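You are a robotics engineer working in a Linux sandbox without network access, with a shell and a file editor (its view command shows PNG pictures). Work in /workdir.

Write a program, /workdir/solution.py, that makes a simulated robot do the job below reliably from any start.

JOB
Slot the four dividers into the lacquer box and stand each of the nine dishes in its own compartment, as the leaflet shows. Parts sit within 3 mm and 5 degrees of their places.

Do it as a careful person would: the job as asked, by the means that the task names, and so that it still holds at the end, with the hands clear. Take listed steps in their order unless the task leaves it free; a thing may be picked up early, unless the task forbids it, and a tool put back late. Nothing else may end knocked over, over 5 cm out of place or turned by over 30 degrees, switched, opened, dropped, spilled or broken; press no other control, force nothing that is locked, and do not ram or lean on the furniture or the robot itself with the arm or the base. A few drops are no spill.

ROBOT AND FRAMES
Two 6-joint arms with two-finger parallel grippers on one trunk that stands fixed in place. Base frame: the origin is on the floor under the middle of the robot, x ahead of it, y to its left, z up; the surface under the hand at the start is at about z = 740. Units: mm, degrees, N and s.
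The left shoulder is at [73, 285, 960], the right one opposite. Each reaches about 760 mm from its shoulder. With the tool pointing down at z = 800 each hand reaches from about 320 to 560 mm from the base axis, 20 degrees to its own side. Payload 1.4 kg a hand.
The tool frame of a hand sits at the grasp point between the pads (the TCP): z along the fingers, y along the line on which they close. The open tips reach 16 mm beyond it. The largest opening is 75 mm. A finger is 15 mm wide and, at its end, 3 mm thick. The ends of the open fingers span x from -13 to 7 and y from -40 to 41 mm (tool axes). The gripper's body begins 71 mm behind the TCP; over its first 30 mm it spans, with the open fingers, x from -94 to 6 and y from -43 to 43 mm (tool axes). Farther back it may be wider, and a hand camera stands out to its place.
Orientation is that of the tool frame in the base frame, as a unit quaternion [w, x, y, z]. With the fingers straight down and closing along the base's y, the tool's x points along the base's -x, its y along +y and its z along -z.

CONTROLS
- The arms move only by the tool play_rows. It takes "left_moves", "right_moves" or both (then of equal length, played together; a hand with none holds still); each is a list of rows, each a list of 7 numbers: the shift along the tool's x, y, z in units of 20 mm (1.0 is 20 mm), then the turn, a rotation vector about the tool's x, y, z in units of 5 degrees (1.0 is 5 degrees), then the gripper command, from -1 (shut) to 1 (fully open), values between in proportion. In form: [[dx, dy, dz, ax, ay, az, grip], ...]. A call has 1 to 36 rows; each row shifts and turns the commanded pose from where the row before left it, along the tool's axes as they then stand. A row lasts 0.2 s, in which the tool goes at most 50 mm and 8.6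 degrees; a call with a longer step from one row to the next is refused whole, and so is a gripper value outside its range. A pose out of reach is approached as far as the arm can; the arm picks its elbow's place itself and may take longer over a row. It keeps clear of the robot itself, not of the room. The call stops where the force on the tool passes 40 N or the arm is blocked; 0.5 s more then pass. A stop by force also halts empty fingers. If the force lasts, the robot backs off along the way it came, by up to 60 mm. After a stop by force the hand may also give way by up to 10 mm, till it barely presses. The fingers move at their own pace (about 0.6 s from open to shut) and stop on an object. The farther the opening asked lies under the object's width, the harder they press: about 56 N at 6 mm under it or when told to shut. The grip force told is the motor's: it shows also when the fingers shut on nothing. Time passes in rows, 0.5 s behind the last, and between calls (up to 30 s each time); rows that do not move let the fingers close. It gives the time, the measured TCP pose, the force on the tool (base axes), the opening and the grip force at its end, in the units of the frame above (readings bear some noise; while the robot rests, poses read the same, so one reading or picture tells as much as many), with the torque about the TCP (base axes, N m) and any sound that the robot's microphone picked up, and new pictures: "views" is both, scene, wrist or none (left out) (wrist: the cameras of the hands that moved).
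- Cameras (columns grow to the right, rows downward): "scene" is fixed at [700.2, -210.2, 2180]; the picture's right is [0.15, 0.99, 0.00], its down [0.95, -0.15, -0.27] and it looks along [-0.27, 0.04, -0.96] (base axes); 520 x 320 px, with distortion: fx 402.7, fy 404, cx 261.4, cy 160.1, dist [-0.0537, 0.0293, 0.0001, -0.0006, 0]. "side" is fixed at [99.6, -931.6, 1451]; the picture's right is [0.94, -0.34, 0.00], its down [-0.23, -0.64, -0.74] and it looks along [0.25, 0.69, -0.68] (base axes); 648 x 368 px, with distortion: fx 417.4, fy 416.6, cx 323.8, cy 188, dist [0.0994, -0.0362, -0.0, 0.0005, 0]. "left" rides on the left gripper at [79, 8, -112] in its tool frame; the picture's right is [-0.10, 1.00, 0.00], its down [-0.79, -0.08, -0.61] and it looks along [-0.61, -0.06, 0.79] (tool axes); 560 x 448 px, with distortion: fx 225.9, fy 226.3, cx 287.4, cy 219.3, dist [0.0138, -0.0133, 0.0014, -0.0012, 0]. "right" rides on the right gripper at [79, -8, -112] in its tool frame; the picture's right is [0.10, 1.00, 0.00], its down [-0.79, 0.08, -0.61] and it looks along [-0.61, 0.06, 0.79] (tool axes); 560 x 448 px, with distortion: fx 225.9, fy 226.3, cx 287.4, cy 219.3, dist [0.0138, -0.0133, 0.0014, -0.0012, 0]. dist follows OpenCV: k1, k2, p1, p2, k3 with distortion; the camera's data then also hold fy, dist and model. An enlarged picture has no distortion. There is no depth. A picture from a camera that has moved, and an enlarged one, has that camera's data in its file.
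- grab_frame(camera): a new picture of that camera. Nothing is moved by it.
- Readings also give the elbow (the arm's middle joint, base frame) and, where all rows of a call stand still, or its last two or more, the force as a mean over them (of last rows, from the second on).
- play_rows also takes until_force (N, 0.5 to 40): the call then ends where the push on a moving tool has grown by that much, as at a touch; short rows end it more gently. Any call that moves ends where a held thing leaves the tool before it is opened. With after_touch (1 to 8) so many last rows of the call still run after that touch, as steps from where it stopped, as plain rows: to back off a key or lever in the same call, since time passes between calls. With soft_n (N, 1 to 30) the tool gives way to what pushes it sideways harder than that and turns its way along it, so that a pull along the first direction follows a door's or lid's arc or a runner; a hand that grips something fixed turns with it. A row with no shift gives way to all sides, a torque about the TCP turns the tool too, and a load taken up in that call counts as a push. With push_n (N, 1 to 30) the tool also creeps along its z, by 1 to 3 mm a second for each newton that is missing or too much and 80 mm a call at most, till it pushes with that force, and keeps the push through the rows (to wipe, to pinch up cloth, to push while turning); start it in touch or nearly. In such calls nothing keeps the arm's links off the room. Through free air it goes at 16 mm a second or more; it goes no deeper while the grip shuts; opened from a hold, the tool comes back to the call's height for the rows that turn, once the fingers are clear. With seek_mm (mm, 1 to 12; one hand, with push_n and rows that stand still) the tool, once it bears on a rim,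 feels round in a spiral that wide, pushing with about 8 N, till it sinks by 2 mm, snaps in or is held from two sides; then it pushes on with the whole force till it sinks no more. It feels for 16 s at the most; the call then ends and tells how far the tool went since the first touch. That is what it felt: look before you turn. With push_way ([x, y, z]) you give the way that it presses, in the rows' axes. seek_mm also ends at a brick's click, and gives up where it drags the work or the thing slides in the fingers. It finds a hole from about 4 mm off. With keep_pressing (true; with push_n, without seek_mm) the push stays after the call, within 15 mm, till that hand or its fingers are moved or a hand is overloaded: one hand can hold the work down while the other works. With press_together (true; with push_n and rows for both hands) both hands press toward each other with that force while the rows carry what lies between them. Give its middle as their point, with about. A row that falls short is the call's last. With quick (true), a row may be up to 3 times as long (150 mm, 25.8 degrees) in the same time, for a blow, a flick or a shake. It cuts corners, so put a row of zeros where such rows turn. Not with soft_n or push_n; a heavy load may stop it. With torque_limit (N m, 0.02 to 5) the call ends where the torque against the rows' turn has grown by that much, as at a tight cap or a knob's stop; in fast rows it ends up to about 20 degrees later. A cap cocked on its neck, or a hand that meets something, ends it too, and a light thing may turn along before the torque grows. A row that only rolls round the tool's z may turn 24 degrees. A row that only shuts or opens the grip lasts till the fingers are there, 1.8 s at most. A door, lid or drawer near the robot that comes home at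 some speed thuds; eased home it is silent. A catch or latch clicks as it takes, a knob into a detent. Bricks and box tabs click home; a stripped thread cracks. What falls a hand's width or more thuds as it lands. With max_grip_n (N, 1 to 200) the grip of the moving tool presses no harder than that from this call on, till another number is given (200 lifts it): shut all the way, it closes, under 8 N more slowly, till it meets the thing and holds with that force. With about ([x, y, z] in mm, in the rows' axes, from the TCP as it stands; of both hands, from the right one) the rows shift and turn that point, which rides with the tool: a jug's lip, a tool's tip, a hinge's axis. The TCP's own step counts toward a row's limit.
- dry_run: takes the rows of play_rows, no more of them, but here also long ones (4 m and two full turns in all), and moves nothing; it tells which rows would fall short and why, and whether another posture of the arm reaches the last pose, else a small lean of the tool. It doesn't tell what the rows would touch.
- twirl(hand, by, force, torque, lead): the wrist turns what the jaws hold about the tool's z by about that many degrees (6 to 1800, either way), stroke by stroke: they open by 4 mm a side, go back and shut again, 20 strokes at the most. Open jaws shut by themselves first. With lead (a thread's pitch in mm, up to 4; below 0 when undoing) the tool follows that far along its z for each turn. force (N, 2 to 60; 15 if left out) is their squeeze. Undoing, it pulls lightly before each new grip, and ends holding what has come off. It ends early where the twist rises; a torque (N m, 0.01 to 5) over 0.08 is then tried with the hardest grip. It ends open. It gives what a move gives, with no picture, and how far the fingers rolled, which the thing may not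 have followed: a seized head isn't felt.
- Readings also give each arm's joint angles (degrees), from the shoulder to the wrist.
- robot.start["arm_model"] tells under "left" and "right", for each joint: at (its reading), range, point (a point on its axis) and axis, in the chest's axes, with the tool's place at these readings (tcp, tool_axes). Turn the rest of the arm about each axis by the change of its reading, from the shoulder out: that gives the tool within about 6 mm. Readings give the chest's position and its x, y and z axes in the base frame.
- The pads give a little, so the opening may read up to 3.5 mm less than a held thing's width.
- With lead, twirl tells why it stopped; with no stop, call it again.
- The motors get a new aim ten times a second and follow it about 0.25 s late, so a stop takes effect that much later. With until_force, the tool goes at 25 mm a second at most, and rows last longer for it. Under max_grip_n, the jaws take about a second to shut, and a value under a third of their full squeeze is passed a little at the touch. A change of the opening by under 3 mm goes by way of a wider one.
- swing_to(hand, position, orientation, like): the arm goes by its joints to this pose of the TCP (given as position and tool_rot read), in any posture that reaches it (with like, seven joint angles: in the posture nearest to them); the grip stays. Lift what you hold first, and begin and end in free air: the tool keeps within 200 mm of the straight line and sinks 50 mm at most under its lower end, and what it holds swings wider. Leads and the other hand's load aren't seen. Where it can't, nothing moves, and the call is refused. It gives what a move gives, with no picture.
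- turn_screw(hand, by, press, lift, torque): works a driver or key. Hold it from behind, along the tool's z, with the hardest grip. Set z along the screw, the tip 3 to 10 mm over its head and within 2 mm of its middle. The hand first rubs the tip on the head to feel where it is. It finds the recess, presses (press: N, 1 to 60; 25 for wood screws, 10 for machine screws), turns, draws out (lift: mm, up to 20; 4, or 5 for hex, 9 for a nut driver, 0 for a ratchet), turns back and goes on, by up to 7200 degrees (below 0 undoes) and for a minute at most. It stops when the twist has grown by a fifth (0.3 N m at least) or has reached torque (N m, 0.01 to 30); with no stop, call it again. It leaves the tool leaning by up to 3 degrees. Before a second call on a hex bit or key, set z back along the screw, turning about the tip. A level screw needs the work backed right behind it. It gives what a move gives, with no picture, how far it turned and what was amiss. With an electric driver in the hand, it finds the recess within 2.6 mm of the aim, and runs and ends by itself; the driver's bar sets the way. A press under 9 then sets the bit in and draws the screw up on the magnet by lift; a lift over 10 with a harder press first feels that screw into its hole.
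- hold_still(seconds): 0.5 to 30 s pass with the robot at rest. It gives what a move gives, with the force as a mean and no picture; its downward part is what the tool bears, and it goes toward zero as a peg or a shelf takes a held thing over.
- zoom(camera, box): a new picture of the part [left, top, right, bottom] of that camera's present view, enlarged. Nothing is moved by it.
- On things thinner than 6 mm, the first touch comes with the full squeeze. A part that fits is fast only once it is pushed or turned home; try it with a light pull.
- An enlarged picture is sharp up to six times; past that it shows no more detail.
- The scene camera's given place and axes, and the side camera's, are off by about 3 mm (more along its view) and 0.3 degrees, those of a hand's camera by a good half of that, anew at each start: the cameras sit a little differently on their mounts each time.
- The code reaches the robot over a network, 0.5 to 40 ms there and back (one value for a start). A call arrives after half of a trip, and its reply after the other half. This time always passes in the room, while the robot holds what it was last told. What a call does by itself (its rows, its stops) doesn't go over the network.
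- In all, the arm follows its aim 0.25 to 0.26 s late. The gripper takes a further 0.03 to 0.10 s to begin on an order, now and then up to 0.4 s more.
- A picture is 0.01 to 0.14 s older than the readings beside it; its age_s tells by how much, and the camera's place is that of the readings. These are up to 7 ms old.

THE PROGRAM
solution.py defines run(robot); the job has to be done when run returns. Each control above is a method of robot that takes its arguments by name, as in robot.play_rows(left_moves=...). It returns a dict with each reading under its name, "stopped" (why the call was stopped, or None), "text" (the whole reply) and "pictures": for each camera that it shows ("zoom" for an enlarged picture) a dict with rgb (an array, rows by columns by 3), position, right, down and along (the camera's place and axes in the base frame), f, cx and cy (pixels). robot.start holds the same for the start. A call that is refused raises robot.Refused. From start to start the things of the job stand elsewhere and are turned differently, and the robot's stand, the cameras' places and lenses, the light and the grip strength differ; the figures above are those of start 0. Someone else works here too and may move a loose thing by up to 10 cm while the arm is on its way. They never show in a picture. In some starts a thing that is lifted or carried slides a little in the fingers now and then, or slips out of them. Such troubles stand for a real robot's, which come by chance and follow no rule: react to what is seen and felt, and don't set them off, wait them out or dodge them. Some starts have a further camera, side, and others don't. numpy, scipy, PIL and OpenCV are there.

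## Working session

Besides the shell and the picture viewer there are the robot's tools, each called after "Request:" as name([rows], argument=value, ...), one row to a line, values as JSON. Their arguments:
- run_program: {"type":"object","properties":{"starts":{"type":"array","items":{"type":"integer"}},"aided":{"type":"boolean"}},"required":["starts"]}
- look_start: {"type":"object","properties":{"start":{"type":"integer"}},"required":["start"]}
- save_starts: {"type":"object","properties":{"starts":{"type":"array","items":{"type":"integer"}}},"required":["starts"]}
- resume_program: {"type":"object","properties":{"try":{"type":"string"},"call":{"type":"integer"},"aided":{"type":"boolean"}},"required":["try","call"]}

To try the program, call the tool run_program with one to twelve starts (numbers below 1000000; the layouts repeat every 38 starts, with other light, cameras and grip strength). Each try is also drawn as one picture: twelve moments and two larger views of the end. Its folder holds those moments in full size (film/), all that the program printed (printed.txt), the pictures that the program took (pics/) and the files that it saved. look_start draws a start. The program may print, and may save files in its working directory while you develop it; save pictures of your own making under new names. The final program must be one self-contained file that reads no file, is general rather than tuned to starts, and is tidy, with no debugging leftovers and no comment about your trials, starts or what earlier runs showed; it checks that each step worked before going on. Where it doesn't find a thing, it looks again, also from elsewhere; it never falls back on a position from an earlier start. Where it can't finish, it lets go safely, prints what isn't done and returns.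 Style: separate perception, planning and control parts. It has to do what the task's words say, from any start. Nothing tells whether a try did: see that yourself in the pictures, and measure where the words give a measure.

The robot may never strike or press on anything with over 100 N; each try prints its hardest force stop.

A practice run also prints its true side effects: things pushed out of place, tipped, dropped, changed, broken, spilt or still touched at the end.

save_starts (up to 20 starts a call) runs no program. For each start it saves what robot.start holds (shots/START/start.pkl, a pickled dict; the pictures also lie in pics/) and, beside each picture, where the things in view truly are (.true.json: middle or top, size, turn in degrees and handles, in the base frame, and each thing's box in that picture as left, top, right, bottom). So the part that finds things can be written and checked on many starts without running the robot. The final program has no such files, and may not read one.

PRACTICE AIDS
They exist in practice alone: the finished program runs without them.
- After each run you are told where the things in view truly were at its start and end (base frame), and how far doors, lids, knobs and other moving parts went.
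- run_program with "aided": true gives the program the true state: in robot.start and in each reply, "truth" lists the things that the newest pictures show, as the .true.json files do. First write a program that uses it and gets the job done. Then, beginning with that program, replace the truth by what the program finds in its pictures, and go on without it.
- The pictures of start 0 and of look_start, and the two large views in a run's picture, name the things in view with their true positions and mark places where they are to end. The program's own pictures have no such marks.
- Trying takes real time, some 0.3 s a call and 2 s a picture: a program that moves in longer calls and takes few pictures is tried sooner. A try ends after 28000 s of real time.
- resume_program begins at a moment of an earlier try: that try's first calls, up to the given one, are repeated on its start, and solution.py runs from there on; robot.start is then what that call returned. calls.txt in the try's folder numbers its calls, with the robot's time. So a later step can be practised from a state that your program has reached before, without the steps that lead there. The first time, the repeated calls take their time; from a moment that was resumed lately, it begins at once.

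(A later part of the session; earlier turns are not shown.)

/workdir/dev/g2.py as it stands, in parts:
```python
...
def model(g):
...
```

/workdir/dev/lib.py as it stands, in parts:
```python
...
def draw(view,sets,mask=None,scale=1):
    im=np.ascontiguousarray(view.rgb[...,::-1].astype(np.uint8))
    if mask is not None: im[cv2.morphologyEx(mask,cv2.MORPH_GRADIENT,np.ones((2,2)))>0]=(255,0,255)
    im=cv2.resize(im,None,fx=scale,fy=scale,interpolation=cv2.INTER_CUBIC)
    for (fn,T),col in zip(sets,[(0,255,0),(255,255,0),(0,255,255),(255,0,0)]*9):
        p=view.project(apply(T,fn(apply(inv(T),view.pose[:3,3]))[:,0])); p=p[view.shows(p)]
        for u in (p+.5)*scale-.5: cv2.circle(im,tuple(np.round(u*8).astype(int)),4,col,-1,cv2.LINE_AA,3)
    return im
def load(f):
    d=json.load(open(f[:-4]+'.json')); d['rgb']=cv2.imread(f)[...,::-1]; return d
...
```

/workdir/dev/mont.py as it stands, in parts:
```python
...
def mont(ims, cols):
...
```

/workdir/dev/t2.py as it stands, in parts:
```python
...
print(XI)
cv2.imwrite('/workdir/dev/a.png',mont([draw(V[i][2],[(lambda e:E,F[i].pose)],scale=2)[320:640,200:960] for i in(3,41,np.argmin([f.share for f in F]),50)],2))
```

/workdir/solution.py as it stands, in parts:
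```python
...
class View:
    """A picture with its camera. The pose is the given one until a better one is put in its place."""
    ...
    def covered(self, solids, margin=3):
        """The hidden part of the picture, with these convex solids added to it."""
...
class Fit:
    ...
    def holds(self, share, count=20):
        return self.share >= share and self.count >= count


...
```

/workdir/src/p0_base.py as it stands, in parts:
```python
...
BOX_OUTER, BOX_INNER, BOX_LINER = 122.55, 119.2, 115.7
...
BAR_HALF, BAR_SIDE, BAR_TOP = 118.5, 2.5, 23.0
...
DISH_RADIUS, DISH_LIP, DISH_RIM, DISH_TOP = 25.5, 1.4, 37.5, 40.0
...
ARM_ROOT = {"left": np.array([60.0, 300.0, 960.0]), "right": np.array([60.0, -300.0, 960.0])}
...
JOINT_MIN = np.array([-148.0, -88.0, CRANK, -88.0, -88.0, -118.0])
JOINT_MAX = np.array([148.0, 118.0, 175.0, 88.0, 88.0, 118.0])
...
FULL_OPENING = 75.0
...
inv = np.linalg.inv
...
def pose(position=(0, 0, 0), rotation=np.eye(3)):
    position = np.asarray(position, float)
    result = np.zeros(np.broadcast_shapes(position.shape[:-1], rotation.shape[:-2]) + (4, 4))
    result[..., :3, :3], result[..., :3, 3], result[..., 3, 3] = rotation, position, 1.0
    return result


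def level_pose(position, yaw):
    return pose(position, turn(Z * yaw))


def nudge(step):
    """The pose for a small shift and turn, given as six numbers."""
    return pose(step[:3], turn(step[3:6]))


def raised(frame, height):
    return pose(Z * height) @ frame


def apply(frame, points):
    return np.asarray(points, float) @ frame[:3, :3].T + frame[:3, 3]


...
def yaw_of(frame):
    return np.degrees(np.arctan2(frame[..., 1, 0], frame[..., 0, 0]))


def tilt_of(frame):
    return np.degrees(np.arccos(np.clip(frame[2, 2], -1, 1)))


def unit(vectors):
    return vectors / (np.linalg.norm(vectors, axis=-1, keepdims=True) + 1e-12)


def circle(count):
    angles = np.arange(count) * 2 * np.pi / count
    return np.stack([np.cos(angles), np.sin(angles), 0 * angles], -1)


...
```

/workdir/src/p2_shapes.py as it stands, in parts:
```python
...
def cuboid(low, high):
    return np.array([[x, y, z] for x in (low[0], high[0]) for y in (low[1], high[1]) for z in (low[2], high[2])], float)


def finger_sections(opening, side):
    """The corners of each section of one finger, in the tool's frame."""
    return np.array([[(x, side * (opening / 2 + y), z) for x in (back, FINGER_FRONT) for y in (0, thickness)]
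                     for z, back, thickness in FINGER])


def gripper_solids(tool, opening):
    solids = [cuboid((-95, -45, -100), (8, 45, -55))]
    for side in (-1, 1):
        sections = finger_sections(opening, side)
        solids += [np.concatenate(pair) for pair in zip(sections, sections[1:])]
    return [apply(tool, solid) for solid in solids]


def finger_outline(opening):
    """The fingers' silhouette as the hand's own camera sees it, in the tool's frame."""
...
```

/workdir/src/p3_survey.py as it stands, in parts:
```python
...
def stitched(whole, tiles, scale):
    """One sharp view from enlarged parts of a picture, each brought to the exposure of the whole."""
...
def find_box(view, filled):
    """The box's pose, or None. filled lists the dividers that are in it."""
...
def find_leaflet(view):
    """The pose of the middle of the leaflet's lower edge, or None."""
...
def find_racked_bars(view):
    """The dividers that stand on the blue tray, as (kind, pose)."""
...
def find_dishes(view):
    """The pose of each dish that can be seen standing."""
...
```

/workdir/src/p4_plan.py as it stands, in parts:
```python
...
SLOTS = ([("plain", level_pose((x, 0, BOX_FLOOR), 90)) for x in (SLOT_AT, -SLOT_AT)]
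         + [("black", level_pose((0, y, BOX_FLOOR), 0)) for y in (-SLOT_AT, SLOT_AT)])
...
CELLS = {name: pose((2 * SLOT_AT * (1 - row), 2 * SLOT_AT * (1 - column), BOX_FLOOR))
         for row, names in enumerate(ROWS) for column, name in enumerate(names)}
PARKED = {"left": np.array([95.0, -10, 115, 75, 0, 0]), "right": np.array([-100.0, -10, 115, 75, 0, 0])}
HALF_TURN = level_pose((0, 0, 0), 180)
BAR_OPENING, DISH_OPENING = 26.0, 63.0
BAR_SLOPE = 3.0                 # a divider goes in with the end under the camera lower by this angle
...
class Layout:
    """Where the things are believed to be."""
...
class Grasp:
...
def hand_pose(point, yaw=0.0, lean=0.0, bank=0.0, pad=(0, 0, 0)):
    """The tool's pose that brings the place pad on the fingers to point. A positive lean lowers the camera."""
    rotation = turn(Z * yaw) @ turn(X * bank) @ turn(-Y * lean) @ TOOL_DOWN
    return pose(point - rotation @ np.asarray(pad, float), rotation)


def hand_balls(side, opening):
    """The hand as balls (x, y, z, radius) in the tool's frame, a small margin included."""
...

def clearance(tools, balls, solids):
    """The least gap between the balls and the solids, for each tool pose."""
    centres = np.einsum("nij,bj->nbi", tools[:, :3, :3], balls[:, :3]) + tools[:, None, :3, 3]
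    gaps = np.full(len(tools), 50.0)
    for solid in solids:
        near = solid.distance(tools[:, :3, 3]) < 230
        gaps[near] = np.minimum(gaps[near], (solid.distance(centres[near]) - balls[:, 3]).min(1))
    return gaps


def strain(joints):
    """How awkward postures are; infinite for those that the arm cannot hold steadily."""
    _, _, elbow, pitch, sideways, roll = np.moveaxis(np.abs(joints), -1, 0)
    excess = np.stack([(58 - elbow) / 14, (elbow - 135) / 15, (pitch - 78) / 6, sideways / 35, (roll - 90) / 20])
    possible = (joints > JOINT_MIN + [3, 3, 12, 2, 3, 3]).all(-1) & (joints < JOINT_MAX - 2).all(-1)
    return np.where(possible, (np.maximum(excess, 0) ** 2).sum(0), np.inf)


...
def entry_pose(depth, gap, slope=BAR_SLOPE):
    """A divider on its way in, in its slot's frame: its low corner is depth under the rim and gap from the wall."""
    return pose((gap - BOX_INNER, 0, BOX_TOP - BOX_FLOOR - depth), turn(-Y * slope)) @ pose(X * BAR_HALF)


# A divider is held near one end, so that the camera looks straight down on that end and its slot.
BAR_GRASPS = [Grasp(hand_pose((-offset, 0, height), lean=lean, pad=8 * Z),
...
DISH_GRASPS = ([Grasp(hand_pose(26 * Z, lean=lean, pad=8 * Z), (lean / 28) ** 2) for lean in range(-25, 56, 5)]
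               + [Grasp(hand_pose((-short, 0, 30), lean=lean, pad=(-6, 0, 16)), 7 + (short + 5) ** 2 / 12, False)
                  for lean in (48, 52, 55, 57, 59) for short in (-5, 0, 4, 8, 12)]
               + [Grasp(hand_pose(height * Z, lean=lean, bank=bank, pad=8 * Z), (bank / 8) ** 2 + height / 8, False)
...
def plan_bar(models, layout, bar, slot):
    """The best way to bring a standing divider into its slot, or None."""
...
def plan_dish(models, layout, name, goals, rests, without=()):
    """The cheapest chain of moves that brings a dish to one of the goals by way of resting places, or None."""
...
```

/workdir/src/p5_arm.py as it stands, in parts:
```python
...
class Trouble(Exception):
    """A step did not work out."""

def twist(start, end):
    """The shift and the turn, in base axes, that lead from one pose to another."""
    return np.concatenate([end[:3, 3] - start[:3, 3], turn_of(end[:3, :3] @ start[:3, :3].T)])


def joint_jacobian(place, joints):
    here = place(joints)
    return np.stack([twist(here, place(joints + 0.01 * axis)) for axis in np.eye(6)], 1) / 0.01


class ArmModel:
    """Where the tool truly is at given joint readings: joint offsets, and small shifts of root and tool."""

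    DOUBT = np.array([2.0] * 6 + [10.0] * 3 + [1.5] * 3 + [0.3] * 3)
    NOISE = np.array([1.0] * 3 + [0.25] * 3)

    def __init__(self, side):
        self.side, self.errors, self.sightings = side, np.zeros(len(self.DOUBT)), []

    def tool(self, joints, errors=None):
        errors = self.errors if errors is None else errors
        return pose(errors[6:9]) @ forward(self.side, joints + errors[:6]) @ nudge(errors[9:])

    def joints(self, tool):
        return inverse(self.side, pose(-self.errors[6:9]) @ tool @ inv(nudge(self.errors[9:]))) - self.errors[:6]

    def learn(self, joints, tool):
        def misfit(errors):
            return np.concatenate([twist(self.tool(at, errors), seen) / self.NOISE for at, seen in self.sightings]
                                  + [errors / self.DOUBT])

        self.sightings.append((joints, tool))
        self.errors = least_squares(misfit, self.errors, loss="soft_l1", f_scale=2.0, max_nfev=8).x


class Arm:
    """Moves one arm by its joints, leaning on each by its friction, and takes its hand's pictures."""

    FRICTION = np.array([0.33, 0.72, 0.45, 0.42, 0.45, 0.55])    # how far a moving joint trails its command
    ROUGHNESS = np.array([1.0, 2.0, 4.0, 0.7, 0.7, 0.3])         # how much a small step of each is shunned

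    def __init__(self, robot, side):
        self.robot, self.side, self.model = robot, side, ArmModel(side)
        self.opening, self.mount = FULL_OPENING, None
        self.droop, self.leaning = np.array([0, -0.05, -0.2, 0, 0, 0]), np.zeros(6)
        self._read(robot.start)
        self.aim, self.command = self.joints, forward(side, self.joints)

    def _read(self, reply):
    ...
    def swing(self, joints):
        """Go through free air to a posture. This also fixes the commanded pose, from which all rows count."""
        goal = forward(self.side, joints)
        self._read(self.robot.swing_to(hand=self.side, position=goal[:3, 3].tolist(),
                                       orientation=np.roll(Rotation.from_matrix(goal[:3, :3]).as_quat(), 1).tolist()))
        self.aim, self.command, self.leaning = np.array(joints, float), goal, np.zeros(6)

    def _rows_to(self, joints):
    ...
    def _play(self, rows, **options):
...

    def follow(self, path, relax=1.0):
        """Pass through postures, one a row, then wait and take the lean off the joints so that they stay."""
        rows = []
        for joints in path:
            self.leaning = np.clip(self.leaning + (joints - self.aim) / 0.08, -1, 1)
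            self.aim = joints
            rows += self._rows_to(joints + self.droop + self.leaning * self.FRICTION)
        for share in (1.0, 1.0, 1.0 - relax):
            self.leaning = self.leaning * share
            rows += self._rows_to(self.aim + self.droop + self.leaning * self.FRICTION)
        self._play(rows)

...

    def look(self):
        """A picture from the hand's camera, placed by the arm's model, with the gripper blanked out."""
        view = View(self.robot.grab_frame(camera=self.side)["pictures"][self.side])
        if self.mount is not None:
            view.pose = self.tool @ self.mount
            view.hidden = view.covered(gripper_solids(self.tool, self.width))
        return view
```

```bash
cd /workdir && python3 - <<'E'
s=open('src/p4_plan.py').read()
s=s.replace('''               + [Grasp(hand_pose((-short, 0, 30), lean=lean, pad=(-6, 0, 16)), 7 + (short + 5) ** 2 / 12, False)
                  for lean in (48, 52, 55, 57, 59) for short in (-5, 0, 4, 8, 12)]''','''               + [Grasp(hand_pose((-short, 0, height), lean=lean, pad=(-6, 0, 16)), 7 + (short + 5) ** 2 / 12, False)
                  for lean, height in ((48, 30), (52, 30), (55, 30), (57, 31), (59, 33)) for short in range(-5, 14, 3)]''')
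s+='''

def glide(model, start, end, arch=0.0, held=None, pace=1.0):
    """Postures from one to another, one a row. The tool's height changes evenly, and a held part keeps its tilt."""
    first, last = model.tool(start), model.tool(end)
    rows = max(np.abs(end - start).max() / 4, np.linalg.norm((last - first)[:3, 3]) / 25, arch / 8) / pace
    shares = np.sin(np.linspace(0, np.pi / 2, int(rows + np.sqrt(rows)) + 3)[1:]) ** 2
    path = start + np.outer(shares, end - start)
    if rows * pace < 3:
        return path
    for joints, share in zip(path[:-1], shares):
        tool, righting = model.tool(joints), np.zeros(3)
        rise = first[2, 3] + share * (last - first)[2, 3] + arch * np.sin(np.pi * share) ** 0.6 - tool[2, 3]
        if held is not None:
            upright = unit(((first + share * (last - first)) @ held)[:3, 2])
            righting = np.degrees(np.cross((tool @ held)[:3, 2], upright))
        free = [1, 3, 4, 5]
        joints[free] += np.linalg.solve(joint_jacobian(model.tool, joints)[2:, free], [rise, *righting])
    return np.clip(path, JOINT_MIN + 1, JOINT_MAX - 1)


def route(model, start, end, balls, solids, held=None):
    """The plainest path between two postures that keeps clear, or None."""
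    def gaps(path):
        return clearance(np.array([model.tool(joints) for joints in path]), balls, solids)

    needed = min(3.0, gaps([start, end]).min() - 1)
    for arch in (0, 15, 35, 70):
        path = glide(model, start, end, arch, held)
        if gaps(path).min() >= needed:
            return path
    for share, (shoulder, elbow) in itertools.product((0.5, 0.0, 1.0), ((15, 100), (10, 85), (25, 75))):
        via = start + share * (end - start)
        via[1:4] = shoulder, elbow, min(via[1:4].sum() - shoulder - elbow, 86)
        path = np.concatenate([glide(model, start, via, 0, held), glide(model, via, end, 0, held)])
        if gaps(path).min() >= needed:
            return path
    return None
'''
s=s.replace('''def clearance(''','''BAR_BALLS = np.array([(x, 0, 3, 5) for x in np.linspace(-BAR_HALF, BAR_HALF, 25)])
DISH_BALLS = np.column_stack([circle(10) * 20 + 6 * Z, np.full(10, 6.0)])


def clearance(''')
open('src/p4_plan.py','w').write(s)

s=open('src/p5_arm.py').read()
a=s.index('def twist'); b=s.index('class ArmModel')
helpers=s[a:b]; s=s[:a]+s[b:]
open('src/p0_base.py','a').write('\n'+helpers.rstrip()+'\n')
t=open('src/p0_base.py').read().replace('\n\n\n\n','\n\n\n'); open('src/p0_base.py','w').write(t)
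s=s.replace('''    FRICTION = np.array([0.33, 0.72, 0.45, 0.42, 0.45, 0.55])    # how far a moving joint trails its command
    ROUGHNESS = np.array([1.0, 2.0, 4.0, 0.7, 0.7, 0.3])         # how much a small step of each is shunned
''','''    FRICTION = np.array([0.36, 0.82, 0.52, 0.43, 0.5, 0.46])     # how far a moving joint trails its command
    SCATTER = np.array([0.05, 0.13, 0.28, 0.12, 0.09, 0.09])     # how far it may still land from its aim
''')
s=s.replace('''        self.opening, self.mount = FULL_OPENING, None
        self.droop, self.leaning = np.array([0, -0.05, -0.2, 0, 0, 0]), np.zeros(6)
''','''        self.opening, self.mount = FULL_OPENING, None
        self.friction, self.droop, self.leaning = self.FRICTION, np.zeros(6), np.zeros(6)
''')
a=s.index('    def follow'); b=s.index('    def look')
s=s[:a]+'''    def follow(self, path, touching=False):
        """Pass through postures, one a row, then wait and take the lean off the joints so that they stay.

        In free air, what each joint falls short of its aim corrects its droop and its friction.
        """
        rows, self.aim = [], self.joints
        for joints in path:
            self.leaning = np.clip(self.leaning + (joints - self.aim) / 0.03, -1, 1)
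            self.aim = joints
            rows += self._rows_to(joints + self.droop + self.leaning * self.friction)
        last_way, self.leaning = self.leaning, np.zeros(6)
        for share in (1, 1, 0):
            rows += self._rows_to(self.aim + self.droop + share * last_way * self.friction)
        self._play(rows)
        if not touching:
            short = np.clip(self.aim - self.joints, -0.7, 0.7) * np.abs(last_way)
            self.droop = np.clip(self.droop + 0.4 * short, -1.5, 1.5)
            self.friction = np.clip(self.friction + 0.15 * short * last_way, 0.6 * self.FRICTION, 1.6 * self.FRICTION)

    def miss(self, goal, focus):
        """How far a frame that rides on the tool is from where the goal would put it, in that frame's axes."""
        return twist(np.eye(4), inv(goal @ focus) @ self.tool @ focus)

    def step(self, goal, focus=np.eye(4), slack=(1, 1, 1, 0.5, 0.5, 0.5), touching=False, pace=0.5):
        """One short move. Rough joints stay still where the smoother ones can make up for them."""
        ideal = self.model.joints(goal)
        if not np.all((ideal > JOINT_MIN + [0, 0, 7, 0, 0, 0]) & (ideal < JOINT_MAX + 1)):
            raise Trouble(f"the {self.side} arm cannot reach there")
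        undo = inv(goal @ focus)
        jacobian = joint_jacobian(lambda at: undo @ self.model.tool(at) @ focus, ideal) / np.array(slack)[:, None]
        choices = []
        for moving in map(np.array, list(itertools.product((False, True), repeat=6))[1:]):
            off = np.where(moving, 0, self.joints - ideal)
            off[moving] = np.linalg.lstsq(jacobian[:, moving], -jacobian @ off, rcond=None)[0]
            choices.append((((jacobian @ off) ** 2).sum() + ((jacobian * self.SCATTER * moving) ** 2).sum(), off))
        joints = ideal + min(choices, key=lambda choice: choice[0])[1]
        self.follow(glide(self.model, self.joints, joints, pace=pace), touching)

    def settle(self, goal, focus, slack, tries=5):
        """Step toward the goal until the readings put the focus within its slack."""
        for _ in range(tries):
            if np.all(np.abs(self.miss(goal, focus)) <= slack):
                break
            self.step(goal, focus, slack)

    def align(self, sight, focus, slack, looks=5):
        """Settle on the goal that sight() gives from a new picture, until a picture shows the focus there."""
        for _ in range(looks):
            goal = sight()
            if np.all(np.abs(self.miss(goal, focus)) <= slack):
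                break
            self.settle(goal, focus, 0.75 * np.array(slack))
        return goal

    def grip(self, opening, force=200.0):
        self.opening = opening
        self._play([row for _ in range(3) for row in self._rows_to(self.joints + self.droop)], max_grip_n=force)

'''+s[b:]
open('src/p5_arm.py','w').write(s)
E
cat > src/p6_job.py <<'E'
# ======================================================================================================
# Control: the job
# ======================================================================================================

BAR_GRIP, DISH_GRIP = 40.0, 30.0
LOW_CORNER = pose(-X * BAR_HALF)


class Job:
    def __init__(self, robot):
        self.robot, self.layout = robot, Layout()
        self.arms = {side: Arm(robot, side) for side in ("right", "left")}
        self.models = {side: arm.model for side, arm in self.arms.items()}
        self.arm = self.arms["right"]       # the one at work; the other is parked
        self.held, self.load = None, None   # the pose of the held part in the tool's frame, and its balls

    # ---- Getting about

    def travel(self, joints):
        arm, balls = self.arm, hand_balls(self.arm.side, max(self.arm.width, self.arm.opening))
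        if self.held is not None:
            balls = np.concatenate([balls, np.column_stack([apply(self.held, self.load[:, :3]), self.load[:, 3]])])
        path = route(arm.model, arm.joints, joints, balls, self.layout.solids(), self.held
                     ) if np.isfinite(joints).all() else None
        if path is None:
            raise Trouble(f"the {arm.side} arm has no clear way")
        arm.follow(path)

    def travel_to(self, tool):
        self.travel(self.arm.model.joints(tool))

    def park(self):
        if np.abs(self.arm.joints - PARKED[self.arm.side]).max() > 5:
            self.travel(PARKED[self.arm.side])

    def use(self, side):
        if self.arm.side != side:
            self.park()
            self.arm = self.arms[side]
        return self.arm

    def fold_arms(self):
        for side, arm in self.arms.items():
            arm.swing(arm.joints - [0, 2, 0, 0, 0, 0])
            folded = np.concatenate([arm.joints[:1], PARKED[side][1:]])
            arm.follow(np.concatenate([glide(arm.model, arm.joints, folded), glide(arm.model, folded, PARKED[side])]))

    # ---- Looking

    def table_view(self):
        whole = View(self.robot.grab_frame(camera="scene")["pictures"]["scene"])
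        size = whole.size * 0.35
        corners = [(whole.size - size) * (column, row) for row in (0, 0.5, 1) for column in (0, 0.5, 1)]
        return stitched(whole, [self.enlarged(corner, corner + size) for corner in corners], 3)

    def enlarged(self, low, high):
        return View(self.robot.zoom(camera="scene", box=[int(edge) for edge in (*low, *high)])["pictures"]["zoom"])

    def survey(self):
        self.park()
        view, layout = self.table_view(), self.layout
        layout.box, layout.leaflet = find_box(view, layout.filled), find_leaflet(view)
        layout.racked, layout.dishes = find_racked_bars(view), find_dishes(view)
        if layout.box is None:
            raise Trouble("the box is not to be seen")

    def sight_box(self, view, guess, doubt, share=0.6):
        """The box as the hand's camera places it."""
        solids = [apply(frame, DISH_HULL) for frame in self.layout.dishes.values()]
        if self.held is not None:
            solids.append(apply(self.arm.tool @ self.held, BAR_HULL if self.load is BAR_BALLS else DISH_HULL))
        outline, hidden = partial(box_outline, filled=self.layout.filled), view.covered(solids)
        doubt = np.repeat([doubt, doubt / 3], 3)
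        fits = []
        for scatter in np.random.default_rng(0).normal(size=(6, 6)) * np.linspace(0, 1, 6)[:, None] ** 0.3:
            pivot = self.arm.tool @ nudge(scatter * doubt)
            fits.append(fit_shape(view, outline, pivot @ inv(self.arm.tool) @ guess, doubt, pivot, hidden))
            if fits[-1].holds(share + 0.15):
                break
        fit = max(fits, key=lambda fit: fit.share)
        if not fit.holds(share, 40):
            raise Trouble("the hand's camera does not show the box where it was")
        return fit.pose

    def calibrate(self, side):
        """Learn where the camera sits on the hand, and the arm's errors, from views of the empty box."""
        arm, box = self.use(side), self.layout.box
        toward = box[:3, 3] - ARM_ROOT[side]
        bearing = np.degrees(np.arctan2(toward[1], toward[0]))
        for ahead, aside, height, yaw, least_lean in CALIBRATION_VIEWS:
            point = apply(level_pose(box[:3, 3], bearing), (ahead, aside, height))
            tools = np.array([hand_pose(point, bearing + yaw, lean) for lean in range(least_lean, 50, 5)])
            easy = (strain(arm.model.joints(tools)) < 2) & (
                clearance(tools, hand_balls(side, FULL_OPENING), self.layout.solids()) > 18)
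            if not easy.any():
                continue
            self.travel_to(tools[easy.argmax()])
            if arm.mount is None:
                view = arm.look()
                fit = fit_shape(view, lambda eye: finger_outline(FULL_OPENING), arm.tool, (2, 2, 2, 0.2, 0.2, 0.2), view.pose)
                if not fit.holds(0.7):
                    continue
                arm.mount = inv(fit.pose) @ view.pose
            try:
                seen = self.sight_box(arm.look(), box, 4 if arm.model.sightings else 9, 0.7)
            except Trouble:
                continue
            arm.model.learn(arm.joints, box @ inv(seen) @ arm.tool)
        if len(arm.model.sightings) < 3:
            raise Trouble(f"the {side} hand's camera does not show the box")

    # ---- Dividers

    def sight_bar(self, view, kind, ground, guess, doubt):
        pivot = pose(self.arm.tool[:3, 3], guess[:3, :3])
        fit = fit_shape(view, partial(bar_outline, kind=kind, ground=ground), guess, doubt, pivot)
        if not fit.holds(0.5):
            raise Trouble(f"the hand's camera does not show the {kind} divider where it was")
        return fit.pose

    def fetch_bar(self, kind, bar, move, ground):
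        arm, bar, hold = self.arm, bar @ move.pick.spin, move.grasp.tool
        focus = pose(rotation=hold[:3, :3].T)
        arm.opening = BAR_OPENING
        self.travel_to(pose(move.pick.way) @ bar @ hold)
        bar = self.sight_bar(arm.look(), kind, ground, bar, (5, 5, 1.5, 0.2, 0.2, 1))
        arm.settle(pose(move.pick.way / 2) @ bar @ hold, focus, (3, 3, 3, 1, 1, 1))

        def sight():
            nonlocal bar
            bar = self.sight_bar(arm.look(), kind, ground, bar, (2, 2, 0.7, 0.1, 0.1, 0.4))
            return bar @ hold

        arm.settle(bar @ hold, focus, (2, 1, 1.5, 0.6, 0.6, 0.5))
        arm.align(sight, focus, (2, 1, 1.5, 0.6, 0.6, 0.5))
        held = inv(arm.tool) @ bar
        arm.grip(0, BAR_GRIP)
        if not 1 < arm.width < 7:
            raise Trouble(f"the fingers missed the {kind} divider")
        self.held, self.load = between_pads(held), BAR_BALLS
        arm.step(raised(arm.tool, 14), self.held, (1, 1, 2, 1, 0.5, 0.5), touching=True, pace=0.25)
        arm.step(pose(move.pick.way) @ bar @ hold)

    def insert_bar(self, kind, slot):
        """Dip the end under the camera into its slot, draw it to the wall, then let the far end down."""
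        arm, box = self.arm, self.layout.box

        def at(depth, gap, slope=BAR_SLOPE):
            return box @ slot @ entry_pose(depth, gap, slope) @ inv(self.held)

        def sight(depth, gap):
            nonlocal box
            box = self.sight_box(arm.look(), box, 1.5)
            return at(depth, gap)

        self.travel_to(at(-22, 16, 0))
        view = arm.look()
        self.held = inv(arm.tool) @ self.sight_bar(view, kind, "box", arm.tool @ self.held, (3, 0.5, 0.3, 0.1, 0.1, 0.2))
        box, focus = self.sight_box(view, box, 4), self.held @ LOW_CORNER
        arm.settle(at(-6, 1.8), focus, (1.5, 1.5, 2, 0.6, 0.4, 0.4))
        arm.align(partial(sight, -3, 1.8), focus, (0.6, 0.6, 1.5, 0.7, 0.4, 0.25))
        arm.step(at(5.5, 1.8), focus, (0.5, 0.5, 1.5, 1, 0.6, 0.3), touching=True, pace=0.15)
        sight(5.5, -1)
        arm.step(at(5.5, -1), focus, (0.5, 0.5, 2, 1, 0.6, 0.15), touching=True, pace=0.15)
        sight(5.5, -1)
        arm.step(at(19, -1), focus, (0.5, 0.5, 2, 1, 0.8, 0.15), touching=True, pace=0.12)
        sight(19, -1)
        arm.step(at(25, 0.7, 0), self.held, (1, 1, 1, 1, 0.5, 0.5), touching=True, pace=0.2)
        sight(19, -1)
        arm.grip(14)
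        self.held = None
        self.layout.filled.append((kind, slot))
        arm.step(raised(arm.tool, 42))

    def set_bar(self, kind, slot):
        layout = self.layout
        moves = [(plan_bar(self.models, layout, bar, slot), index)
                 for index, (other, bar) in enumerate(layout.racked) if other == kind]
        move, index = min((pair for pair in moves if pair[0]), key=lambda pair: pair[0].cost, default=(None, None))
        if move is None:
            raise Trouble(f"no {kind} divider is within reach")
        self.use(move.side)
        self.fetch_bar(kind, layout.racked[index][1], move, "tray")
        del layout.racked[index]
        self.insert_bar(kind, slot @ move.put.spin)

    # ---- Dishes

    def sight_dish(self, view, name, guess, doubt):
        others = [apply(frame, DISH_HULL) for other, frame in self.layout.dishes.items() if other != name
                  and np.linalg.norm((frame - view.pose)[:3, 3]) < np.linalg.norm((guess - view.pose)[:3, 3])]
        fit = fit_shape(view, dish_outline, guess, doubt, guess @ pose(Z * DISH_RIM), view.covered(others, 1))
        if not fit.holds(0.55):
            raise Trouble(f"the hand's camera does not show the {name} dish where it was")
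        return fit.pose

    def fetch_dish(self, name, move):
        arm, hold, way = self.use(move.side), move.grasp.tool, pose(move.pick.way)
        dish = pose(self.layout.dishes[name][:3, 3]) @ move.pick.spin
        focus = pose(8 * Z, hold[:3, :3].T)

        def sight(doubt=2.0):
            nonlocal dish
            dish = self.sight_dish(arm.look(), name, dish, (doubt, doubt, 2, 2, 2, 0.01))
            return pose(apply(dish, 26 * Z) - 26 * Z) @ move.pick.spin @ hold

        arm.opening = DISH_OPENING
        self.travel_to(way @ dish @ hold)
        goal = sight(5.0)
        arm.settle(pose(0.6 * move.pick.way) @ goal, focus, (3, 2, 3, 2, 2, 2))
        arm.settle(goal, focus, (2.5, 1.5, 2, 1, 1.5, 2))
        goal = arm.align(sight, focus, (2.5, 1.5, 2, 1, 1.5, 2), 3)
        held = inv(arm.tool) @ dish
        arm.grip(0, DISH_GRIP)
        if not 40 < arm.width < 58:
            raise Trouble(f"the fingers missed the {name} dish")
        self.held, self.load = held, DISH_BALLS
        del self.layout.dishes[name]
        arm.step(way @ goal)

    def deliver_dish(self, name, move):
        arm, box, way = self.arm, self.layout.box, pose(move.put.way)
        target = inv(box) @ pose(move.target[:3, 3]) @ move.put.spin
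        in_box = np.abs(target[:2, 3]).max() < BOX_OUTER

        def at(height):
            rotation = (box @ target @ move.grasp.tool)[:3, :3]
            dip = 20 * np.sin(np.radians(tilt_of(rotation @ self.held[:3, :3])))
            return pose(apply(box @ target, Z * (height + dip)) - rotation @ self.held[:3, 3], rotation)

        def sight(height, doubt=1.5):
            nonlocal box
            view = arm.look()
            self.held = inv(arm.tool) @ self.sight_dish(view, name, arm.tool @ self.held, (2, 1, 2, 2, 2, 0.01))
            box = self.sight_box(view, box, doubt) if in_box else box
            return at(height)

        self.travel_to(way @ box @ target @ move.grasp.tool)
        sight(0, 4)
        arm.settle(pose(0.7 * move.put.way) @ at(0), self.held, (3, 3, 3, 1.5, 1.5, 3))
        arm.settle(at(4), self.held, (1.5, 1.5, 2, 1.2, 1.2, 3))
        if in_box:
            arm.align(partial(sight, 1.5), self.held, (0.8, 0.8, 1.3, 1.5, 1.5, 3))
        arm.step(at(0), self.held, (0.6, 0.6, 0.6, 1.5, 1.5, 3), touching=True)
        arm.grip(DISH_OPENING - 2)
        self.held, self.layout.dishes[name] = None, move.target
        arm.step(way @ arm.tool)

    def set_dish(self, name):
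        layout = self.layout
        chain = plan_dish(self.models, layout, name, [layout.box @ CELLS[name]], [])
        if chain is None:
            raise Trouble(f"the {name} dish is out of reach")
        self.fetch_dish(name, chain[0])
        self.deliver_dish(name, chain[0])

    def work(self):
        self.fold_arms()
        self.survey()
        for side in self.arms:
            self.calibrate(side)
        for kind, slot in SLOTS:
            self.set_bar(kind, slot)
        for name in CELLS:
            self.set_dish(name)
        self.park()


def run(robot):
    Job(robot).work()
E
python3 - <<'E'
s=open('/workdir/src/p4_plan.py').read()
s=s.replace("HALF_TURN =",'''# Views of the box for calibration: ahead of its middle, aside, above the table, turned, and least lean.
CALIBRATION_VIEWS = ((-20, 0, 165, 0, 5), (0, 20, 140, 50, 5), (0, -20, 130, -50, 5), (-10, 0, 90, 0, -5),
                     (50, 0, 90, 0, 30), (-30, 50, 85, 30, 0), (-30, -50, 85, -30, 0), (-70, 0, 90, 0, 15))
HALF_TURN =''',1)
s=s.replace('''# A divider is held near one end''','''def between_pads(bar):
    """A divider's pose in the tool's frame once the pads have closed on it and set it straight."""
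    along = unit(bar[:3, 0] * [1, 0, 1])
    return pose(bar[:3, 3] * [1, 0, 1], np.column_stack([along, Y, np.cross(along, Y)]))


# A divider is held near one end''')
open('/workdir/src/p4_plan.py','w').write(s)
s=open('/workdir/src/p2_shapes.py').read()
s=s.replace('''def finger_sections''','''BAR_HULL = cuboid((-BAR_HALF, -BAR_SIDE, 0), (BAR_HALF, BAR_SIDE, BAR_TOP))
DISH_HULL = np.concatenate([circle(16) * DISH_RADIUS + Z * height for height in (2, DISH_RIM)])


def finger_sections''',1)
open('/workdir/src/p2_shapes.py','w').write(s)
E
cat > dev/build.py <<'E'
import glob,sys
parts=[open(f).read().strip('\n') for f in sorted(glob.glob('/workdir/src/p*.py'))+['/workdir/dev/'+a+'.py' for a in sys.argv[1:]]]
open('/workdir/solution.py','w').write('\n\n\n'.join(parts)+'\n')
compile(open('/workdir/solution.py').read(),'solution.py','exec')
E
cat > dev/trace.py <<'E'
import pickle, sys, traceback
np.set_printoptions(precision=2,suppress=True,linewidth=200)
LOG=[]; STATE={'truth':[],'calls':0}
def packed(v):
    r,d,a,p=v.pose[:3].T
    return dict(png=cv2.imencode('.jpg',v.rgb.clip(0,255).astype(np.uint8)[...,::-1],[cv2.IMWRITE_JPEG_QUALITY,98,cv2.IMWRITE_JPEG_SAMPLING_FACTOR,cv2.IMWRITE_JPEG_SAMPLING_FACTOR_444])[1],position=p,right=r,down=d,along=a,f=v.focal[0],fy=v.focal[1],cx=v.centre[0],cy=v.centre[1],dist=v.distortion)
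class Spy:
    def __init__(s,r): s.r=r; s.start=r.start; s.Refused=r.Refused
    def __getattr__(s,n):
        def f(**k):
            STATE['calls']+=1
            r=getattr(s.r,n)(**k)
            if n in('grab_frame','zoom'): STATE['truth']=r.get('truth',[])
            odd={a:b for a,b in r.items() if 'sound' in a or 'hear' in a or 'micro' in a}
            if odd or r.get('stopped'): print('   !!',STATE['calls'],odd,r.get('stopped'))
            return r
        return f
def wrapm(cls,name,before=None,after=None):
    g=getattr(cls,name,None)
    if g is None: return
    def f(self,*a,**k):
        if before: before(self,*a,**k)
        r=g(self,*a,**k)
        if after: after(self,r,*a,**k)
        return r
    setattr(cls,name,f)
def _view(self,v,*a,**k):
    J=STATE['job']; A=self if isinstance(self,Arm) else J.arm; v.index=len(LOG)
    LOG.append(dict(view=packed(v),wrist=isinstance(self,Arm),side=A.side,tool=A.tool,joints=A.joints,width=A.width,truth=STATE['truth'],held=J.held,fits=[],call=STATE['calls'],filled=list(J.layout.filled),dishes=dict(J.layout.dishes),box=J.layout.box,racked=list(J.layout.racked),leaflet=J.layout.leaflet,errors={s:m.errors for s,m in J.models.items()}))
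wrapm(Arm,'look',after=_view); wrapm(Job,'table_view',after=_view); wrapm(Job,'box_view',after=_view)
_fit=fit_shape
def fit_shape(view,outline,guess,doubt,pivot=None,hidden=None):
    f=_fit(view,outline,guess,doubt,pivot,hidden); n=getattr(outline,'func',outline).__name__; kw=getattr(outline,'keywords',{})
    if hasattr(view,'index'):
        e=LOG[view.index]; e['fits'].append(dict(name=n,kw=pickle.loads(pickle.dumps(kw)),guess=guess,doubt=doubt,pivot=pivot,pose=f.pose,share=f.share,hidden=cv2.imencode('.png',view.hidden if hidden is None else hidden)[1] if e['wrist'] else None))
        P=guess if pivot is None else pivot
        if e['wrist']: print('   #%d c%d %s %.2f/%d'%(view.index,e['call'],n[:-8],f.share,f.count),twist(np.eye(4),inv(P)@f.pose@inv(guess)@P))
    return f
def _st0(self,*a,**k): STATE['q']=self.joints
def _st1(self,r,goal,focus=np.eye(4),*a,**k): print('      step',self.aim-STATE['q'],'miss',self.miss(goal,focus),'F',self.force.round())
wrapm(Arm,'step',_st0,_st1)
wrapm(Arm,'grip',after=lambda s,r,o,*a,**k:print('   grip',o,'->',s.width))
wrapm(Job,'calibrate',after=lambda s,r,side:print('CAL',side,len(s.arm.model.sightings),s.arm.model.errors))
def _mv(m): return '%s lean %d cost %.1f firm %d yaw %d>%d at %s'%(m.side,round(np.degrees(np.arcsin(m.grasp.tool[0,2]))),m.cost,m.grasp.firm,yaw_of(m.pick.spin),yaw_of(m.put.spin),apply(m.grasp.tool,8*Z))
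wrapm(Job,'fetch_bar',before=lambda s,kind,bar,m,*a:print('FETCH',kind,'c%d'%STATE['calls'],_mv(m)))
wrapm(Job,'fetch_dish',before=lambda s,n,m:print('FETCH',n,'c%d'%STATE['calls'],_mv(m),'to',m.target[:3,3]))
wrapm(Job,'insert_bar',before=lambda s,*a:print('INSERT c%d'%STATE['calls']))
wrapm(Job,'deliver_dish',before=lambda s,*a:print('DELIVER c%d'%STATE['calls']))
wrapm(Job,'__init__',before=lambda s,*a:STATE.update(job=s))
wrapm(Trouble,'__init__',before=lambda s,*a:print('TROUBLE c%d'%STATE['calls'],*a))
_run=run
def run(robot):
    try: _run(Spy(robot))
    except Exception: traceback.print_exc(file=sys.stdout)
    pickle.dump(LOG,open('log.pkl','wb'))
    print(' '*3000)
E
python3 dev/build.py trace; cat >> dev/lib.py <<'E'
def runlog(run):
    r=glob.glob(f'/workdir/runs/{run}')[0]; return pickle.load(open(r+'/log.pkl','rb'))
def unpack(e):
    d=dict(e['view']); d['rgb']=cv2.imdecode(d['png'],1)[...,::-1]; v=View(d)
    if e['wrist']: v.hidden=v.covered(gripper_solids(e['tool'],e['width']))
    return v
def shown(e,scale=1,marks=True):
    v=unpack(e); im=draw(v,[(partial(globals()[f['name']],**f['kw']),f['pose']) for f in e['fits'][-(3 if e['wrist'] else 40):] if f['name'] in globals() and marks],None,scale); return im
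E
cat > dev/show.py <<'E'
# show.py run idx,idx,... [scale] [x0,y0,x1,y1] [nomarks]
from lib import *
L=runlog(sys.argv[1]); sc=float(sys.argv[3]) if len(sys.argv)>3 else 1
b=[int(int(x)*sc) for x in (sys.argv[4] if len(sys.argv)>4 else '0,0,560,330').split(',')]
ims=[]
for i in map(int,sys.argv[2].split(',')):
    im=np.ascontiguousarray(shown(L[i],sc,len(sys.argv)<6)[b[1]:b[3],b[0]:b[2]]); cv2.putText(im,str(i),(3,15),0,.5,(255,255,255)); ims.append(im)
cv2.imwrite('/workdir/dev/a.png',mont(ims,max(1,min(len(ims),1700//ims[0].shape[1]))))
E
```

```text
(no output)
```

Request:
run_program(starts=[3], aided=true)

```text
start 3: the program ran to its end; ended at 152 s after 67 calls; force stops 0; side effects: osechi plain1 is still touched; picture: runs/011_start3/film.png
truly, at the start (base frame, mm): lacquer box middle [415.0, 1.0, 755.0], turned -87.0 degrees; plain divider middle [465.0, 310.0, 755.0], turned 0.0 degrees; black divider middle [465.0, 360.0, 755.0], turned 0.0 degrees; plain divider middle [465.0, 210.0, 755.0], turned 0.0 degrees; black divider middle [465.0, 260.0, 755.0], turned 0.0 degrees; black bean dish middle [563.0, -436.0, 760.0], turned 100.0 degrees; egg roll dish middle [732.0, -266.0, 760.0], turned -129.0 degrees; kelp roll dish middle [348.0, -274.0, 764.0], turned -16.0 degrees; fish cake dish middle [553.0, -290.0, 764.0], turned -40.0 degrees; prawn dish middle [348.0, -192.0, 764.0], turned 58.0 degrees; chestnut dish middle [476.0, -448.0, 760.0], turned 53.0 degrees; lotus root dish middle [463.0, -248.0, 764.0], turned -166.0 degrees; salmon roe dish middle [595.0, -40.0, 760.0], turned 117.0 degrees; carrot dish middle [363.0, -480.0, 760.0], turned 106.0 degrees; serving tray middle [448.0, -274.0, 746.0],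 turned -90.0 degrees; divider tray middle [465.0, 285.0, 746.0], turned -90.0 degrees
truly, at the end (base frame, mm): lacquer box middle [365.0, 5.0, 755.0], turned -87.0 degrees; plain divider middle [407.0, -44.0, 801.0], turned -87.0 degrees; black divider middle [465.0, 360.0, 755.0], turned 0.0 degrees; plain divider middle [465.0, 210.0, 755.0], turned 0.0 degrees; black divider middle [465.0, 260.0, 755.0], turned 0.0 degrees; black bean dish middle [563.0, -436.0, 760.0], turned 100.0 degrees; egg roll dish middle [732.0, -266.0, 760.0], turned -129.0 degrees; kelp roll dish middle [348.0, -274.0, 764.0], turned -16.0 degrees; fish cake dish middle [553.0, -290.0, 764.0], turned -40.0 degrees; prawn dish middle [348.0, -192.0, 764.0], turned 58.0 degrees; chestnut dish middle [476.0, -448.0, 760.0], turned 53.0 degrees; lotus root dish middle [463.0, -248.0, 764.0], turned -166.0 degrees; salmon roe dish middle [595.0, -40.0, 760.0], turned 117.0 degrees; carrot dish middle [363.0, -480.0, 760.0], turned 106.0 degrees; divider tray middle [465.0, 285.0, 746.0], turned -90.0 degrees; serving tray middle [448.0, -274.0, 746.0], turned -90.0 degrees
```

```bash
cd /workdir && grep -v '^ *$' runs/011_start3/printed.txt | cut -c1-170 | head -70; cd dev; python3 show.py '011*' 17,18,19,20 1.4
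```

```text
   #1 c19  0.97/100 [-1.29 -2.8  -2.52  0.15  0.01  0.01]
   #2 c20 box 1.00/364 [-2.98  9.05 -1.5   0.6  -1.4  -1.12]
   #3 c22 box 0.92/317 [-0.57 -0.97 -0.84 -0.    0.06  0.28]
   #4 c24 box 0.98/300 [ 2.14  0.65 -0.08  0.22  0.08 -0.03]
   #5 c26 box 0.35/283 [-8.    3.24 -0.84  0.32 -0.34  0.28]
   #5 c26 box 0.43/280 [ 4.4   4.21  5.36 -1.43 -0.85  0.53]
   #5 c26 box 0.35/283 [-2.44  0.91  3.91  0.45 -0.06  0.6 ]
   #5 c26 box 0.37/276 [-7.59  3.35 -1.64 -0.47  0.79 -0.21]
   #5 c26 box 0.43/279 [ 4.32  6.07  6.47 -1.34 -0.82  0.29]
   #5 c26 box 0.35/283 [-4.64  3.59 -0.1  -0.47 -0.48 -0.14]
TROUBLE c26 the hand's camera does not show the box where it was
   #6 c28 box 0.37/248 [-2.79  2.43 -0.25 -0.25  0.07  0.62]
   #6 c28 box 0.39/234 [-4.07 -0.12 -1.26  0.65  0.63  0.42]
   #6 c28 box 0.42/221 [ 0.62 -3.58  2.09  1.12  0.5   1.24]
   #6 c28 box 0.38/233 [-2.28  2.18 -2.34 -0.3   0.67  0.64]
   #6 c28 box 0.37/227 [-3.4   0.72 -1.5   0.47  0.73  0.17]
   #6 c28 box 0.41/221 [-2.33 -1.13 -0.98  0.58 -0.42  0.75]
TROUBLE c28 the hand's camera does not show the box where it was
   #7 c30 box 0.25/256 [ 2.13  5.94  1.92 -2.9  -0.3  -0.29]
   #7 c30 box 0.24/255 [ 0.22  5.24  3.34 -1.64  0.14 -0.7 ]
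   #7 c30 box 0.18/211 [-1.08 -0.93  1.57  0.32  0.84 -0.17]
   #7 c30 box 0.16/218 [-3.22  2.61 -4.67 -0.61  0.66  0.24]
   #7 c30 box 0.24/267 [ 1.5   9.94 -1.75 -2.48  0.2  -1.42]
   #7 c30 box 0.13/262 [ 2.77  6.67  0.7  -1.06  0.45 -0.24]
TROUBLE c30 the hand's camera does not show the box where it was
   #8 c32 box 0.56/199 [-3.34  5.29  0.12  0.17 -0.16  0.52]
   #8 c32 box 0.52/212 [-0.41  2.86  2.88  0.81  0.3   0.45]
   #8 c32 box 0.59/188 [-1.48  5.46  3.84  0.96  0.41  0.78]
   #8 c32 box 0.58/192 [-2.82  2.97 -0.88 -0.83  0.64  0.11]
   #8 c32 box 0.52/212 [-0.85  4.57  4.23  0.81  0.33  0.22]
   #8 c32 box 0.57/198 [-0.28  5.83  0.95 -0.68 -0.43  0.02]
TROUBLE c32 the hand's camera does not show the box where it was
   #9 c34 box 0.53/261 [-7.63  3.1   1.24  0.05 -0.01  0.69]
   #9 c34 box 0.54/273 [-1.68  7.74  0.86  1.08  0.51  0.63]
   #9 c34 box 0.53/262 [-1.33  3.01  5.35  0.7   0.62  1.03]
   #9 c34 box 0.54/271 [ 0.48  6.93 -1.08 -1.43  0.8   0.24]
   #9 c34 box 0.54/274 [-1.95  9.51  2.13  1.16  0.56  0.39]
   #9 c34 box 0.53/261 [-4.05  3.62  1.93 -0.71 -0.23  0.23]
TROUBLE c34 the hand's camera does not show the box where it was
CAL right 3 [-0.83  0.48  0.08  0.69  0.64 -0.16  3.52 -4.65  1.18 -1.07  0.84  0.09 -0.07  0.07 -0.02]
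   #10 c39  0.97/100 [-1.02 -0.36 -0.58  0.01 -0.15 -0.  ]
   #11 c40 box 0.56/401 [ 12.98 -18.55  38.92   2.62   2.46   1.31]
   #11 c40 box 0.36/381 [-0.23  9.56 -9.89 -5.81 -5.74  3.8 ]
   #11 c40 box 0.37/368 [ 3.78 27.61 -4.19 -4.6  -1.25  3.05]
   #11 c40 box 0.55/402 [ 10.48 -14.34  41.65   1.78   4.16   1.24]
   #11 c40 box 0.35/381 [-0.18 13.71 -7.27 -5.66 -5.64  3.26]
   #11 c40 box 0.55/403 [ 20.9  -12.96  41.66   1.81   1.82   0.54]
TROUBLE c40 the hand's camera does not show the box where it was
   #12 c42 box 1.00/292 [48.49 21.51 -8.36 -2.3   1.58  0.3 ]
   #13 c44 box 0.86/316 [ -1.   -24.3    1.1   -2.31  -0.69   0.34]
   #14 c46 box 0.91/295 [ 1.93 -2.99  0.79  0.18  0.14  0.16]
   #15 c48 box 0.83/227 [-3.38 -0.03  1.93  0.61 -0.18 -0.58]
   #15 c48 box 0.83/227 [-6.55 -2.68  3.66  1.53  0.33 -0.66]
   #15 c48 box 0.83/227 [ 3.72  0.09  5.66  1.11  0.39 -0.34]
   #15 c48 box 0.83/227 [-4.76 -2.1   2.57 -0.29  0.53 -0.76]
   #15 c48 box 0.83/227 [-6.71 -0.9   4.73  1.53  0.4  -0.93]
   #15 c48 box 0.83/227 [ 0.64  1.15  2.58  0.04 -0.47 -1.  ]
   #16 c50 box 0.85/265 [ 1.65  0.04  2.02 -0.2   0.13 -0.06]
   #16 c50 box 0.85/265 [-1.5  -2.41  3.69  0.81  0.64 -0.11]
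   #16 c50 box 0.85/265 [8.72 0.62 5.65 0.5  0.72 0.26]
   #16 c50 box 0.85/266 [ 0.29 -3.37  2.68 -1.71  0.84 -0.46]
   #16 c50 box 0.85/265 [-1.64 -0.47  4.75  0.91  0.7  -0.35]
   #16 c50 box 0.85/266 [ 5.63  0.87  2.68 -0.92 -0.14 -0.53]
   #17 c52 box 0.80/220 [-2.21 -1.92 -1.6  -0.08 -0.13  0.15]
   #17 c52 box 0.80/220 [-5.41 -4.28  0.14  0.95  0.36  0.12]
   #17 c52 box 0.80/219 [ 4.87 -1.26  2.13  0.66  0.42  0.47]
   #17 c52 box 0.80/220 [-3.67 -5.41 -1.04 -1.6   0.64 -0.24]
   #17 c52 box 0.80/220 [-5.56 -2.31  1.24  1.05  0.41 -0.13]
   #17 c52 box 0.80/220 [ 1.8  -1.07 -0.98 -0.78 -0.4  -0.32]
   #18 c54 box 0.91/269 [-0.26 -1.61  1.72 -0.24  0.   -0.19]
```

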